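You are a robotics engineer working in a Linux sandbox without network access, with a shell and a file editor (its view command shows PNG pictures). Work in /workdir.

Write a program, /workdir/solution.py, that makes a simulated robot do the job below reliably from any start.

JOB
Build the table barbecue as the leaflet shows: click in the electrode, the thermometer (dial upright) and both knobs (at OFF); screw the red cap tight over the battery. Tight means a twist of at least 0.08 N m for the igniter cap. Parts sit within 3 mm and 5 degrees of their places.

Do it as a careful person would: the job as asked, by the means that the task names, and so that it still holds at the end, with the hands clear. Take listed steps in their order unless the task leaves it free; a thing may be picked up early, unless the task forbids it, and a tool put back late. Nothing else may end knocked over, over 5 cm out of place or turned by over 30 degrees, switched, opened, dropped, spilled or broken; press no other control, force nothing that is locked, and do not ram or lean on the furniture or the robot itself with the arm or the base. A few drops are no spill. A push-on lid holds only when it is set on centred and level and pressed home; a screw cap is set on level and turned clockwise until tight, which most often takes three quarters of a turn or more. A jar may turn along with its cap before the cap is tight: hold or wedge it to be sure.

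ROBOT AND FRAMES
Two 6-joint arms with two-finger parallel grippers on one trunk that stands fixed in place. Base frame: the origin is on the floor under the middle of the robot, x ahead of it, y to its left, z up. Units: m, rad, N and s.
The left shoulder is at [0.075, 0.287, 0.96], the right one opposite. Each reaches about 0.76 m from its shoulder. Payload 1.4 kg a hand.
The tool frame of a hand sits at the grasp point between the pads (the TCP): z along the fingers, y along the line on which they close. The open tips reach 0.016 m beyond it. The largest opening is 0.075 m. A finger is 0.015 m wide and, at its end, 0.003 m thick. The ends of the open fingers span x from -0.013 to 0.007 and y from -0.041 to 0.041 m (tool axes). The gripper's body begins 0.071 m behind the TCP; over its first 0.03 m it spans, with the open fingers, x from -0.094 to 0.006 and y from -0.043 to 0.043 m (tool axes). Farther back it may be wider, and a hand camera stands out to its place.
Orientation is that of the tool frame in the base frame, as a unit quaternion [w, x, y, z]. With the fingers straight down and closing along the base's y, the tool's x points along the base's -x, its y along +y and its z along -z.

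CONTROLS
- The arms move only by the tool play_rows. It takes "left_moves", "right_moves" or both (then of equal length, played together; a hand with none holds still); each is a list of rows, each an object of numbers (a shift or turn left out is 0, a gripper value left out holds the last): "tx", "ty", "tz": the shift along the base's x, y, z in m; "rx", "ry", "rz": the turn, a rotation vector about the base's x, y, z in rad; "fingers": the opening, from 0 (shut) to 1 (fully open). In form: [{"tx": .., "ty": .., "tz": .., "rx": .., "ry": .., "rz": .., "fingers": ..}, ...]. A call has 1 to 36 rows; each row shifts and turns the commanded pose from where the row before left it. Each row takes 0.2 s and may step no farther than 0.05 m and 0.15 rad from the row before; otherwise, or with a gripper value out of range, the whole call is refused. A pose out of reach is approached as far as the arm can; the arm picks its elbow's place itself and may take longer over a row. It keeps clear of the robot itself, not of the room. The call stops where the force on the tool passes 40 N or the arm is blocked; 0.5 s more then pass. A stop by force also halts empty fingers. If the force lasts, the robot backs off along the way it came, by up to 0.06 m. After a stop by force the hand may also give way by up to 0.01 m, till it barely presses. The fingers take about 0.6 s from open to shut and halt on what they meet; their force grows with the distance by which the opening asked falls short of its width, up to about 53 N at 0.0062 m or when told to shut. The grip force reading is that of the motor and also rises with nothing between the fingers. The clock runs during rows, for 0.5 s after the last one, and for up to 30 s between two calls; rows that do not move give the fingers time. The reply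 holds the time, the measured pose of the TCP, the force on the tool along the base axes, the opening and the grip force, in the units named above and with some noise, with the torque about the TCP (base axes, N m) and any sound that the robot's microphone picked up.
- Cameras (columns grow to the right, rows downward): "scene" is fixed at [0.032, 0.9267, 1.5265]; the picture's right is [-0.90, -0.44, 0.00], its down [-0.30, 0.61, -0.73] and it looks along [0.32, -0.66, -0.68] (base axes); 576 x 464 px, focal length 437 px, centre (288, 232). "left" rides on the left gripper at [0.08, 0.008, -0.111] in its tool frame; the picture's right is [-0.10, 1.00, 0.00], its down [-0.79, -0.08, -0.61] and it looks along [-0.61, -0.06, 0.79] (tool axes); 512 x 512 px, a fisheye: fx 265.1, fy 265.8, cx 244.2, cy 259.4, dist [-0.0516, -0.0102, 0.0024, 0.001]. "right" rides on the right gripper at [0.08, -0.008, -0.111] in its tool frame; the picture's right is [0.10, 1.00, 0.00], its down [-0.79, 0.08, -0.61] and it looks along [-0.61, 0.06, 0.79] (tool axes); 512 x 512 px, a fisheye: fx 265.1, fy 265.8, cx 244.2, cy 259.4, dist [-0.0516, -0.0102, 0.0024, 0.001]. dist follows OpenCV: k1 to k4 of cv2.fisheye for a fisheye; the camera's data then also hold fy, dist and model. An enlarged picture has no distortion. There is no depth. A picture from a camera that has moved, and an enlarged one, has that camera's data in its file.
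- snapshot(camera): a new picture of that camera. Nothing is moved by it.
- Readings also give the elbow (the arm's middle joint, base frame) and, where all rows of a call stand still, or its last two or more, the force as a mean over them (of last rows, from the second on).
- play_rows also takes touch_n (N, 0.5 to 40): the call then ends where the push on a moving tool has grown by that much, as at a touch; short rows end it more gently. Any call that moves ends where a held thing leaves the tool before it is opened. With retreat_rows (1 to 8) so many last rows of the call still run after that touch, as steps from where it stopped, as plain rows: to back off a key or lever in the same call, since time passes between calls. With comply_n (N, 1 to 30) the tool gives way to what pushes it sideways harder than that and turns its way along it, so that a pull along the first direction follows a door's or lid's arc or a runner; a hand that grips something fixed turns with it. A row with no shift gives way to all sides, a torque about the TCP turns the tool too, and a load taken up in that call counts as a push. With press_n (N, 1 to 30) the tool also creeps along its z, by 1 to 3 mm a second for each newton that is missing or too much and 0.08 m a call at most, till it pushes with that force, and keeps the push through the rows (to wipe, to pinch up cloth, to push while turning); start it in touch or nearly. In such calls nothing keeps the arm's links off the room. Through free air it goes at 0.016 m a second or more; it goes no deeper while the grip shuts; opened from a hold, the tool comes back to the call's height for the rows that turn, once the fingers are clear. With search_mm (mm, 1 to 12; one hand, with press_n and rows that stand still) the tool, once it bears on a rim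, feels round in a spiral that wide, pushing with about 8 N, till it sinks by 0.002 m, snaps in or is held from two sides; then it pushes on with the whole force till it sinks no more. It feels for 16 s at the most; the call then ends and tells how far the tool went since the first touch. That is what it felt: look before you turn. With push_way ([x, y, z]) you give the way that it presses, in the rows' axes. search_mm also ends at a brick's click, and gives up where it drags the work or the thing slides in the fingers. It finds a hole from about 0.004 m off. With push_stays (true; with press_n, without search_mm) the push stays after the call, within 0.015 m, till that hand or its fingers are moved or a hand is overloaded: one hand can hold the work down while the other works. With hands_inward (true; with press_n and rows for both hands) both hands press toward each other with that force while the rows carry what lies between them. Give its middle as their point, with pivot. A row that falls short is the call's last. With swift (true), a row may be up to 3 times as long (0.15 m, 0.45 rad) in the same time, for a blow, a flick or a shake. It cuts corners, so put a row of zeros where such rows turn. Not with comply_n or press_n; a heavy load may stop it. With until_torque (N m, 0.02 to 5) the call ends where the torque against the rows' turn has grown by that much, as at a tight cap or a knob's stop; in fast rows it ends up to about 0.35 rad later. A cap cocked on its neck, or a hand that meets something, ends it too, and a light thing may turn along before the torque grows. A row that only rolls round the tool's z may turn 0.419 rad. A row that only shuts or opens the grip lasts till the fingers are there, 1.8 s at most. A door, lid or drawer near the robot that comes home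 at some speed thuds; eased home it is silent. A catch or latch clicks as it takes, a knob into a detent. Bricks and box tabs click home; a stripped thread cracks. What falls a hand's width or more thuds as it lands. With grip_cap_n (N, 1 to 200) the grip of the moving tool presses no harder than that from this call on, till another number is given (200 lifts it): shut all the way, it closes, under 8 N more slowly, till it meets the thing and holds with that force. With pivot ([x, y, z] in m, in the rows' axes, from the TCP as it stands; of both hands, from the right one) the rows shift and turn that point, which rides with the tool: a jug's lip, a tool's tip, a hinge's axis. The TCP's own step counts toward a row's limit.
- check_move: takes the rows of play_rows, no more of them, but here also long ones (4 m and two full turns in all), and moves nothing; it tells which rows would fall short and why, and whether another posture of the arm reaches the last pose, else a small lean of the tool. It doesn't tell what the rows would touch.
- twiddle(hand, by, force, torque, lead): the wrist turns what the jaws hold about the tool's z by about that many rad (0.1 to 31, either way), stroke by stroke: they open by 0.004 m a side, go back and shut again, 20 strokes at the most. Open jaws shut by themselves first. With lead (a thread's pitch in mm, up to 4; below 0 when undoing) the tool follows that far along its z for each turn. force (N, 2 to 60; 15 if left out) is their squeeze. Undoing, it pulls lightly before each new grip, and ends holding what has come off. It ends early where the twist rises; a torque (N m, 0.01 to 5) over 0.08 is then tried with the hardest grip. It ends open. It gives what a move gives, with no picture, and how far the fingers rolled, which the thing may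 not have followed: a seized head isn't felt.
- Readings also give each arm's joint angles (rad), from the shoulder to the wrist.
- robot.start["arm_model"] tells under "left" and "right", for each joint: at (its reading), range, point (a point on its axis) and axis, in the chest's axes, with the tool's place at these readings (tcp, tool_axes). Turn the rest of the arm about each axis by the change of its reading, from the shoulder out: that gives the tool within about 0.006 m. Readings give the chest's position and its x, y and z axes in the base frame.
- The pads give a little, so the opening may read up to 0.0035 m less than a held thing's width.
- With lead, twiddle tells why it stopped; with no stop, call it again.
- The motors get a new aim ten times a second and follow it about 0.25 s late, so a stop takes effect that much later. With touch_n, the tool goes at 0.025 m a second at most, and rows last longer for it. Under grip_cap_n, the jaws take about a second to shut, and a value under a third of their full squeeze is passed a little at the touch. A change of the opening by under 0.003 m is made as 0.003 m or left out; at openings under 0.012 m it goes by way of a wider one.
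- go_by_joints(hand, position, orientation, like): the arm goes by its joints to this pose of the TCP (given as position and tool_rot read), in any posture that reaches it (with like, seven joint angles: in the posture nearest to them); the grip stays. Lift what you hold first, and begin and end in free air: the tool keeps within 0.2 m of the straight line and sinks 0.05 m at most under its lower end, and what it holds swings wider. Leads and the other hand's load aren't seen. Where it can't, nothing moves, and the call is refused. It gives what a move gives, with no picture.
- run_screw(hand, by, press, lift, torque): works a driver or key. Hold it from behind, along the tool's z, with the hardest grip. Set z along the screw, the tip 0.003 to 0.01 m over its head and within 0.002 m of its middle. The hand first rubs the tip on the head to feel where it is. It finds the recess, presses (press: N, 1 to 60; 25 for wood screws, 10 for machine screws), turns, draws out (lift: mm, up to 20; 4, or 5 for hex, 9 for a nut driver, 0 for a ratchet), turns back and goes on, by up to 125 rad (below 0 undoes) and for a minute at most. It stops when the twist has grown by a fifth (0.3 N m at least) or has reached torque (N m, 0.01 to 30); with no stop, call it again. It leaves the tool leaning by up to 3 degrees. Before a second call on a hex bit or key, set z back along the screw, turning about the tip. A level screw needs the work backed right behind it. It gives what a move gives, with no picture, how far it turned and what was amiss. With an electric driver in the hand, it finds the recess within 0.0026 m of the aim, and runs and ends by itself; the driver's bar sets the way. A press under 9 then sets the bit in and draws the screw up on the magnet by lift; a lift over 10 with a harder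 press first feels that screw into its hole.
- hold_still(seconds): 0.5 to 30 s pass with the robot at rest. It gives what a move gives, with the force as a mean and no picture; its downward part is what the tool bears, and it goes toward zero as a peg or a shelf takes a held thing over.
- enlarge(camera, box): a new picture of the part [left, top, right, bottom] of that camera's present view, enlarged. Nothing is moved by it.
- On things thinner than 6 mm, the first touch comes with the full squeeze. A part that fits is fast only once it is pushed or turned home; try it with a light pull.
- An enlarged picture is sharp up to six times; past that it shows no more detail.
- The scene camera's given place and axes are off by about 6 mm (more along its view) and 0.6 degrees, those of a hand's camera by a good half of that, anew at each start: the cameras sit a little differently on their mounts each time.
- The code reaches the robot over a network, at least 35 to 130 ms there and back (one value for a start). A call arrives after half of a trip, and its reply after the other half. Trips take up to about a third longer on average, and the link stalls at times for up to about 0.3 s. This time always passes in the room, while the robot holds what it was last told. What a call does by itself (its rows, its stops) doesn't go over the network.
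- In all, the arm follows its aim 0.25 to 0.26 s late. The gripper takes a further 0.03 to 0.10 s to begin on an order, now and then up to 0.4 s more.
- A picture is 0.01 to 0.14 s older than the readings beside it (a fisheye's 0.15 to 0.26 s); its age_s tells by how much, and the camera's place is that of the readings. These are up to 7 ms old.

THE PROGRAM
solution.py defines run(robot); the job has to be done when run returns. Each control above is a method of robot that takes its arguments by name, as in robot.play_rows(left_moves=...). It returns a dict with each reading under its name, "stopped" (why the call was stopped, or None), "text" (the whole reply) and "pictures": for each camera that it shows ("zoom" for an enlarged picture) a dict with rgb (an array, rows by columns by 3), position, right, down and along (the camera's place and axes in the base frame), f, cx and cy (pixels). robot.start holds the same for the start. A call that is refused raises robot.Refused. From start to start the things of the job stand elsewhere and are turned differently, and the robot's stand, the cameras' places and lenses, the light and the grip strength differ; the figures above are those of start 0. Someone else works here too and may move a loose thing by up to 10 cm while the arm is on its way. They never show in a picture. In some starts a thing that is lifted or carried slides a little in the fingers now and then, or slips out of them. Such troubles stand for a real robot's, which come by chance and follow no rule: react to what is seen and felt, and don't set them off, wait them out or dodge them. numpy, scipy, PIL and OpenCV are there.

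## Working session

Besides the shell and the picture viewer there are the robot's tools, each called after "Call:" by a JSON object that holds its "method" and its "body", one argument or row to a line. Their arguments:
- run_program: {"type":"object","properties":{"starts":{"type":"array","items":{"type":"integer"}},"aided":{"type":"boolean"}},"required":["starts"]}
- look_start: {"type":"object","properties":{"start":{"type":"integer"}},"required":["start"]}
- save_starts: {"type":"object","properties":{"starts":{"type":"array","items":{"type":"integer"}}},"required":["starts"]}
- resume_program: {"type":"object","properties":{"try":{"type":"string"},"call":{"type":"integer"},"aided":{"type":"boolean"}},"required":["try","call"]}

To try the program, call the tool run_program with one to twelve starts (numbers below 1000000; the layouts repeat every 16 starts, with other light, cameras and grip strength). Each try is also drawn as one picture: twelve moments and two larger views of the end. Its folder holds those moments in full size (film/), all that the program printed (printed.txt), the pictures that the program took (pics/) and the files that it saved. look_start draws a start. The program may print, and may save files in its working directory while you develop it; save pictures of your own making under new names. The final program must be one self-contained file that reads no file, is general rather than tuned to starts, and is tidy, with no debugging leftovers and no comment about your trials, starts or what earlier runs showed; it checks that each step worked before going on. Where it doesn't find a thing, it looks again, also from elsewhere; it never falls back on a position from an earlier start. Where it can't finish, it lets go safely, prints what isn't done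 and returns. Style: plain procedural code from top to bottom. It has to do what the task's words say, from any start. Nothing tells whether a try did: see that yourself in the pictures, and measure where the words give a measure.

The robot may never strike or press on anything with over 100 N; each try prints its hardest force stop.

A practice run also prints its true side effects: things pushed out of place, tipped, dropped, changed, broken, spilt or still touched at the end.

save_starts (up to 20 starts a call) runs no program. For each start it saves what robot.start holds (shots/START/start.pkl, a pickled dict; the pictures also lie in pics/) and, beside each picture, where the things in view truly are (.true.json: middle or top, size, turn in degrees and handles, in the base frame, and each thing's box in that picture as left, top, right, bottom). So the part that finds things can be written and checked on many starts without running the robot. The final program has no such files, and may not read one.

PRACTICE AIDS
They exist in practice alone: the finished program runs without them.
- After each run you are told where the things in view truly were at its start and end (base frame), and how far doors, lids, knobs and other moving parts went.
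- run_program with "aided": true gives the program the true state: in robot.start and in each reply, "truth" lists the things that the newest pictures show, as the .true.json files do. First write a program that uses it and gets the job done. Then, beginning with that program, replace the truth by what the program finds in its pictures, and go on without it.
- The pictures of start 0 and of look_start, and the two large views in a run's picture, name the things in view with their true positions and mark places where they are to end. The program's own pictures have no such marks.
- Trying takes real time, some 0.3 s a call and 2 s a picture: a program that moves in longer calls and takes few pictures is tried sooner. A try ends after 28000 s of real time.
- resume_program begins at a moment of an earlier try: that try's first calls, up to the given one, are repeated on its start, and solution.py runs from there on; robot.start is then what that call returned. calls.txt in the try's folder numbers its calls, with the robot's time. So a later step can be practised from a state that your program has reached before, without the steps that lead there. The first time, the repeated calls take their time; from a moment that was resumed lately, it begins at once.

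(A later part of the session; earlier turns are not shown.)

```bash
cd /workdir && for r in runs/037*; do W=420 ./lg $(basename $r) | grep -E 'FOUND|SAVE|TROUBLE|Error|File|^ ?[0-9]+ [0-9]+ (left|right)'; done; W=100 ./lg 037_start17 | grep cand | awk '$0~/ Z / || $0~/firebox|hood|stand/' | cut -d' ' -f5- | head -40
```

```text
 71 123 FOUND firebox 4/0; hood 6/1; grate 1 7/1; tent 1 4/0; tent 2 5/0; burner 1 5/1; cup 3/1; thermometer 4/1; knob 1 6/1; battery 3/0; electrode 393/75; rack nan/nan; knob 2 3/0; cap 7/0; tent 3 3/0; burner 2 6/1; grate 2 20/1; stand [9. 0.7] MISSING []
 71 123 left [0.4 -0.3 0.7 2.6 1.5 1.9 -0.1 0.1 0.] -3.4 1.1 -0.8 |0.3 0.4 -0.1
 71 123 right [-0.8 0.1 0.5 -0.3 -1.7 -3.3 0.1 0. 0.] 2.0 -0.3 -7.0 |0.4 0.3 -0.0
 71 123 SAVE survey real 131
 115 281 FOUND firebox 8/0; grate 1 14/1; grate 2 15/1; tent 1 3/0; rack nan/nan; burner 1 6/0; cup 4/0; knob 1 5/0; battery 5/0; electrode 5/0; tent 2 5/0; tent 3 4/0; knob 2 5/0; burner 2 6/0; cap 7/0; stand [13.4 21.6] MISSING ['hood', 'thermometer']
 115 281 left [-0. -0.2 -0.6 -2. 2.8 0.1 -0.2 0. 0.] 3.5 1.4 -2.3 |0.6 0.8 -0.2
 115 281 right [-0.5 -0.1 -0.3 -4.5 -0.1 2.3 0.1 0. 0.] 4.5 -2.5 0.1 |0.1 0.4 -0.2
 115 281 SAVE survey real 271
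stand None W m 0.78 s 0.76 c 0.58 b -0.71 v 1.00 err nan nan
firebox 3 W m 0.93 s 0.64 c 0.72 b 0.22 v 0.95 err 3 1
hood 3 W m 0.96 s 0.73 c 0.84 b -0.37 v 1.00 err 7 1
tent 1 4 Z m 1.22 s 0.84 c 0.96 b 0.47 v 1.00 err 3 1
tent 2 5 Z m 0.41 s 0.21 c 0.73 b -0.29 v 0.81 err 57 38
tent 2 6 Z m 0.38 s 0.22 c 0.47 b -0.08 v 0.82 err 15 42
thermometer 7 Z m 0.35 s 0.59 c -0.35 b -0.33 v 1.00 err 553 135
thermometer 8 Z m 0.30 s 0.29 c 0.02 b 0.23 v 0.87 err 63 127
thermometer 9 Z m 0.44 s 0.39 c 0.12 b 0.13 v 1.00 err 302 86
knob 1 10 Z m 0.41 s 0.35 c 0.39 b -0.32 v 1.00 err 518 41
battery 11 Z m 0.92 s 0.74 c 0.46 b 0.60 v 1.00 err 5 0
electrode 12 Z m 0.57 s 0.39 c 0.45 b 0.24 v 1.00 err 91 96
electrode 13 Z m 0.43 s 0.41 c 0.05 b 0.32 v 1.00 err 303 28
electrode 14 Z m 0.28 s 0.36 c -0.22 b 0.11 v 1.00 err 220 157
tent 2 17 Z m 0.42 s 0.27 c 0.59 b -0.28 v 1.00 err 9 1
tent 2 18 Z m 0.34 s 0.23 c 0.54 b -0.36 v 1.00 err 159 80
rack 19 Z m 0.87 s 0.63 c 0.61 b 0.38 v 1.00 err nan nan
burner 1 20 Z m 0.40 s 0.37 c 0.41 b -0.44 v 0.82 err 7 2
burner 1 21 Z m 0.34 s 0.37 c -0.07 b 0.32 v 1.00 err 24 179
cup 22 Z m 0.20 s 0.36 c -0.21 b -0.28 v 1.00 err 564 87
thermometer 23 Z m 0.54 s 0.57 c 0.09 b -0.21 v 0.83 err 415 102
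thermometer 24 Z m 0.50 s 0.56 c -0.14 b 0.02 v 1.00 err 418 78
knob 1 25 Z m 0.87 s 0.70 c 0.44 b 0.60 v 1.00 err 10 159
knob 2 26 Z m 0.19 s 0.22 c -0.06 b 0.47 v 0.94 err 4 161
electrode 27 Z m 0.52 s 0.28 c 0.59 b 0.39 v 1.00 err 95 149
electrode 28 Z m 0.69 s 0.36 c 0.82 b 0.07 v 1.00 err 403 75
tent 2 31 Z m 1.16 s 0.76 c 1.00 b 0.35 v 0.94 err 5 1
tent 3 32 Z m 0.49 s 0.26 c 0.87 b -0.41 v 1.00 err 321 90
tent 3 33 Z m 0.47 s 0.22 c 0.92 b -0.37 v 1.00 err 334 90
tent 3 34 Z m 0.48 s 0.22 c 0.92 b -0.37 v 1.00 err 359 90
burner 1 35 Z m 0.58 s 0.36 c 0.56 b 0.02 v 0.99 err 14 7
burner 1 36 Z m 0.70 s 0.45 c 0.64 b 0.56 v 0.99 err 10 1
burner 2 37 Z m 0.72 s 0.46 c 0.65 b 0.20 v 0.98 err 11 2
knob 2 38 Z m 0.85 s 0.66 c 0.47 b 0.74 v 1.00 err 4 45
grate 1 41 Z m 1.01 s 0.65 c 0.89 b 0.21 v 1.00 err 9 1
grate 2 42 Z m 0.77 s 0.59 c 0.84 b -0.49 v 1.00 err 10 1
thermometer 43 Z m 0.40 s 0.39 c 0.01 b 0.13 v 1.00 err 793 89
thermometer 44 Z m 0.35 s 0.37 c -0.05 b 0.08 v 0.86 err 362 125
cup 51 Z m 0.53 s 0.54 c -0.01 b 0.68 v 1.00 err 4 1
tent 3 54 Z m 1.02 s 0.79 c 0.58 b 0.53 v 1.00 err 2 1
```

```bash
cd /workdir; wc -l src/*.py dev/*.py; cat src/a_base.py src/b_mesh.py
```

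```text
   108 src/a_base.py
   109 src/b_mesh.py
   223 src/c_models.py
   201 src/d_fit.py
    85 src/e_arm.py
   225 src/f_world.py
   258 src/g_motion.py
    94 src/h_sight.py
   281 src/i_find.py
   145 src/j_plan.py
   227 src/k_handle.py
    62 src/l_turn.py
    25 dev/ba0.py
    29 dev/cal.py
    85 dev/core.py
     8 dev/ed.py
    40 dev/fake.py
    70 dev/k0.py
   105 dev/models.py
    28 dev/r1.py
    27 dev/r2.py
    15 dev/r3.py
   140 dev/rt.py
     8 dev/show.py
    18 dev/sv.py
    12 dev/t1.py
    23 dev/t10.py
     7 dev/t11.py
    20 dev/t12.py
    27 dev/t13.py
     5 dev/t14.py
    13 dev/t15.py
     5 dev/t16.py
     8 dev/t17.py
    21 dev/t18.py
     6 dev/t19.py
    18 dev/t2.py
    19 dev/t20.py
    20 dev/t21.py
    19 dev/t22.py
    10 dev/t23.py
     6 dev/t24.py
    11 dev/t25.py
    13 dev/t26.py
    20 dev/t27.py
    18 dev/t28.py
    24 dev/t29.py
    24 dev/t3.py
    10 dev/t30.py
    11 dev/t31.py
     4 dev/t32.py
     5 dev/t33.py
    24 dev/t34.py
    17 dev/t35.py
    17 dev/t36.py
     8 dev/t37.py
    13 dev/t38.py
    33 dev/t39.py
    33 dev/t4.py
     9 dev/t40.py
    12 dev/t41.py
     7 dev/t42.py
     4 dev/t43.py
     3 dev/t5.py
    34 dev/t6.py
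    26 dev/t7.py
    22 dev/t8.py
    17 dev/t9.py
    22 dev/truth.py
    18 dev/xs.py
    20 dev/xs2.py
  3334 total
"""Builds the table barbecue with two soft arms, guided by the hand cameras."""
import functools
import itertools

import cv2
import numpy as np
from scipy.spatial import ConvexHull, cKDTree
from scipy.spatial.transform import Rotation

cv2.setNumThreads(1)
MM = 0.001
DEG = np.pi / 180
UP = np.array([0.0, 0.0, 1.0])

# ---------------------------------------------------------------- poses


def rot_x(a):
    c, s = np.cos(a), np.sin(a)
    return np.array([[1, 0, 0], [0, c, -s], [0, s, c]])


def rot_y(a):
    c, s = np.cos(a), np.sin(a)
    return np.array([[c, 0, s], [0, 1, 0], [-s, 0, c]])


def rot_z(a):
    c, s = np.cos(a), np.sin(a)
    return np.array([[c, -s, 0], [s, c, 0], [0, 0, 1]])


def rot(vector):
    return cv2.Rodrigues(np.asarray(vector, float))[0]


def rotvec(R):
    return Rotation.from_matrix(R).as_rotvec()


def pose(R=np.eye(3), p=(0, 0, 0)):
    T = np.eye(4)
    T[:3, :3] = R
    T[:3, 3] = p
    return T


def shift(x, y, z):
    return pose(p=(x, y, z))


def spin(a):
    return pose(rot_z(a))


def raised(T, height):
    return shift(0, 0, height) @ T


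def inverse(T):
    return np.linalg.inv(T)


def carry(T, points):
    """Points moved by a pose, or by each of a stack of poses."""
    moved = np.atleast_2d(points) @ np.swapaxes(T[..., :3, :3], -1, -2) + T[..., None, :3, 3]
    return moved if np.ndim(points) > 1 else moved[..., 0, :]


def nudge(T, step):
    """T shifted by step[:3] and turned by step[3:] about its origin, both in the outer axes."""
    return pose(rot(step[3:]) @ T[:3, :3], T[:3, 3] + step[:3])


def step_to(A, B):
    """The step for which nudge(A, step) is B."""
    return np.r_[B[:3, 3] - A[:3, 3], rotvec(B[:3, :3] @ A[:3, :3].T)]


def skew(v):
    return np.array([[0, -v[2], v[1]], [v[2], 0, -v[0]], [-v[1], v[0], 0]])


def norm(v):
    return np.linalg.norm(v, axis=-1)


def unit(v):
    return v / (norm(v)[..., None] + 1e-12)


def wrap(a):
    return (a + np.pi) % (2 * np.pi) - np.pi


def yaw_of(T):
    return np.arctan2(T[1, 0] - T[0, 1], T[0, 0] + T[1, 1])


def tilt_of(T):
    return np.arccos(np.clip(T[..., 2, 2], -1, 1))


def pointing(yaw, pitch=0.0):
    """The tool's axes with the fingers down and the camera at the back of this heading, tipped ahead by pitch."""
    return rot_z(yaw) @ rot_y(-pitch) @ np.diag([-1.0, 1.0, -1.0])


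# ---------------------------------------------------------------- meshes (given in mm)

PAINTS = {"table": (140, 142, 140), "green": (62, 104, 76), "grey": (125, 130, 135), "steel": (135, 133, 128),
          "brass": (150, 115, 35), "black": (35, 36, 38), "iron": (50, 50, 52), "white": (215, 215, 205),
          "red": (165, 45, 42), "blue": (30, 60, 125), "brown": (95, 82, 64), "wood": (110, 78, 60),
          "beech": (185, 140, 85), "hand": (58, 60, 64), "lime": (70, 150, 80), "paper": (215, 215, 205)}
PAINT_NUMBER = {name: i for i, name in enumerate(PAINTS)}


def tones(rgb):
    """Lightness and two tints on a log scale, so that steps do not depend on exposure or colour cast."""
    v = np.log(np.asarray(rgb, np.float32) + 14)
    r, g, b = v[..., 0], v[..., 1], v[..., 2]
    return np.stack([(r + g + b) / 3, 2 * (r - g), 2 * (b - (r + g) / 2)], -1)


PAINT_TONES = tones(list(PAINTS.values()))


def loft(rings, paint, closed=False):
    """Skin over anticlockwise outlines; paint names one colour, or one for each band."""
    rings = np.asarray(rings, float)
    count, k = rings.shape[:2]
    bands = count if closed else count - 1
    paints = [paint] * bands if isinstance(paint, str) else paint
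    faces = [(i * k + j, i * k + (j + 1) % k, (i + 1) % count * k + (j + 1) % k, (i + 1) % count * k + j)
             for i in range(bands) for j in range(k)]
    colours = [paints[i] for i in range(bands) for _ in range(k)]
    if not closed:
        for j in range((k - 1) // 2):
            quad = (j, j + 1, k - 2 - j, k - 1 - j)
            faces += [quad[::-1], tuple((count - 1) * k + q for q in quad)]
            colours += [paints[0], paints[-1]]
    return rings.reshape(-1, 3), np.array(faces), [PAINT_NUMBER[c] for c in colours]


def lathe(profile, paint, x=0, y=0, closed=False, sides=24):
    a = np.arange(sides) * 2 * np.pi / sides
    return loft([np.c_[x + r * np.cos(a), y + r * np.sin(a), np.full(sides, z)] for r, z in profile], paint, closed)


def outline(hx, hy, z, radius=0, x=0, y=0):
    """A rectangle with these half sizes, with round corners if it has a radius."""
    turns = np.linspace(0, np.pi / 2, 5) if radius else [0]
    return [(x + sx * (hx - radius) + radius * np.cos(a + k * np.pi / 2),
             y + sy * (hy - radius) + radius * np.sin(a + k * np.pi / 2), z)
            for k, (sx, sy) in enumerate([(1, 1), (-1, 1), (-1, -1), (1, -1)]) for a in turns]


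def block(x, y, hx, hy, z0, z1, paint):
    return loft([outline(hx, hy, z0, 0, x, y), outline(hx, hy, z1, 0, x, y)], paint)


def prism(section, y0, y1, paint):
    """An anticlockwise (x, z) section drawn out along y."""
    return loft([[(x, y, z) for x, z in section] for y in (y1, y0)], paint)


def turned(piece, R, offset=(0, 0, 0)):
    return piece[0] @ R.T + offset, piece[1], piece[2]


def solid(pieces):
    """One mesh in metres, with its edges; an edge is marked where the surface folds or changes colour."""
    starts = np.cumsum([0] + [len(p[0]) for p in pieces])
    points = np.vstack([p[0] for p in pieces]) * MM
    faces = np.vstack([p[1] + s for p, s in zip(pieces, starts)])
    paint = np.concatenate([p[2] for p in pieces])
    corners = points[faces]
    normals = unit(np.cross(corners[:, 2] - corners[:, 0], corners[:, 3] - corners[:, 1]))
    sides = {}
    for f, quad in enumerate(faces.tolist()):
        for a, b in zip(quad, quad[1:] + quad[:1]):
            if a != b:
                sides.setdefault((min(a, b), max(a, b)), []).append(f)
    edges = np.array([(a, b, f[0], f[-1]) for (a, b), f in sides.items()])
    f, g = edges[:, 2], edges[:, 3]
    marked = ((normals[f] * normals[g]).sum(1) < 0.85) | (paint[f] != paint[g])
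    return dict(points=points, faces=faces, paint=paint, normals=normals, edges=edges, marked=marked)


def shell(pieces, spacing=8):
    """Convex pieces for keeping clear: the planes of each, and dots along their edges."""
    planes = [np.unique(ConvexHull(points * MM).equations.round(5), axis=0) for points, _, _ in pieces]
    dots = [np.linspace(points[a], points[b], 2 + int(norm(points[a] - points[b]) / spacing))
            for points, faces, _ in pieces for quad in faces for a, b in zip(quad, np.roll(quad, 1)) if a < b]
    dots = np.vstack(dots) * MM
    kept = np.unique(np.rint(dots / (0.3 * spacing * MM)), axis=0, return_index=True)[1]
    return dict(planes=np.vstack(planes).astype(np.float32), starts=np.cumsum([0] + [len(p) for p in planes[:-1]]),
                dots=dots[kept], low=dots.min(0), high=dots.max(0))


def clearance(points, bodies, enough=0.03):
    """The least distance, up to enough, of each set of points (..., n, 3) from bodies given as (shell, pose)."""
    flat = points.reshape(-1, 3).astype(np.float32)
    least = np.full(len(flat), enough, np.float32)
    for body, T in bodies:
        corners = carry(T, np.stack(np.meshgrid(*zip(body["low"], body["high"])), -1).reshape(-1, 3))
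        near, back = np.arange(len(flat)), inverse(T).astype(np.float32)
        for k in (2, 1, 0):
            column = flat[near, k]
            near = near[(column < corners[:, k].max() + enough) & (column > corners[:, k].min() - enough)]
        for first in range(0, len(near), 4000):
            some = near[first:first + 4000]
            heights = body["planes"][:, :3] @ carry(back, flat[some]).T + body["planes"][:, 3:]
            least[some] = np.minimum(least[some], np.maximum.reduceat(heights, body["starts"]).min(0))
    return least.reshape(points.shape[:-1]).min(-1)
```

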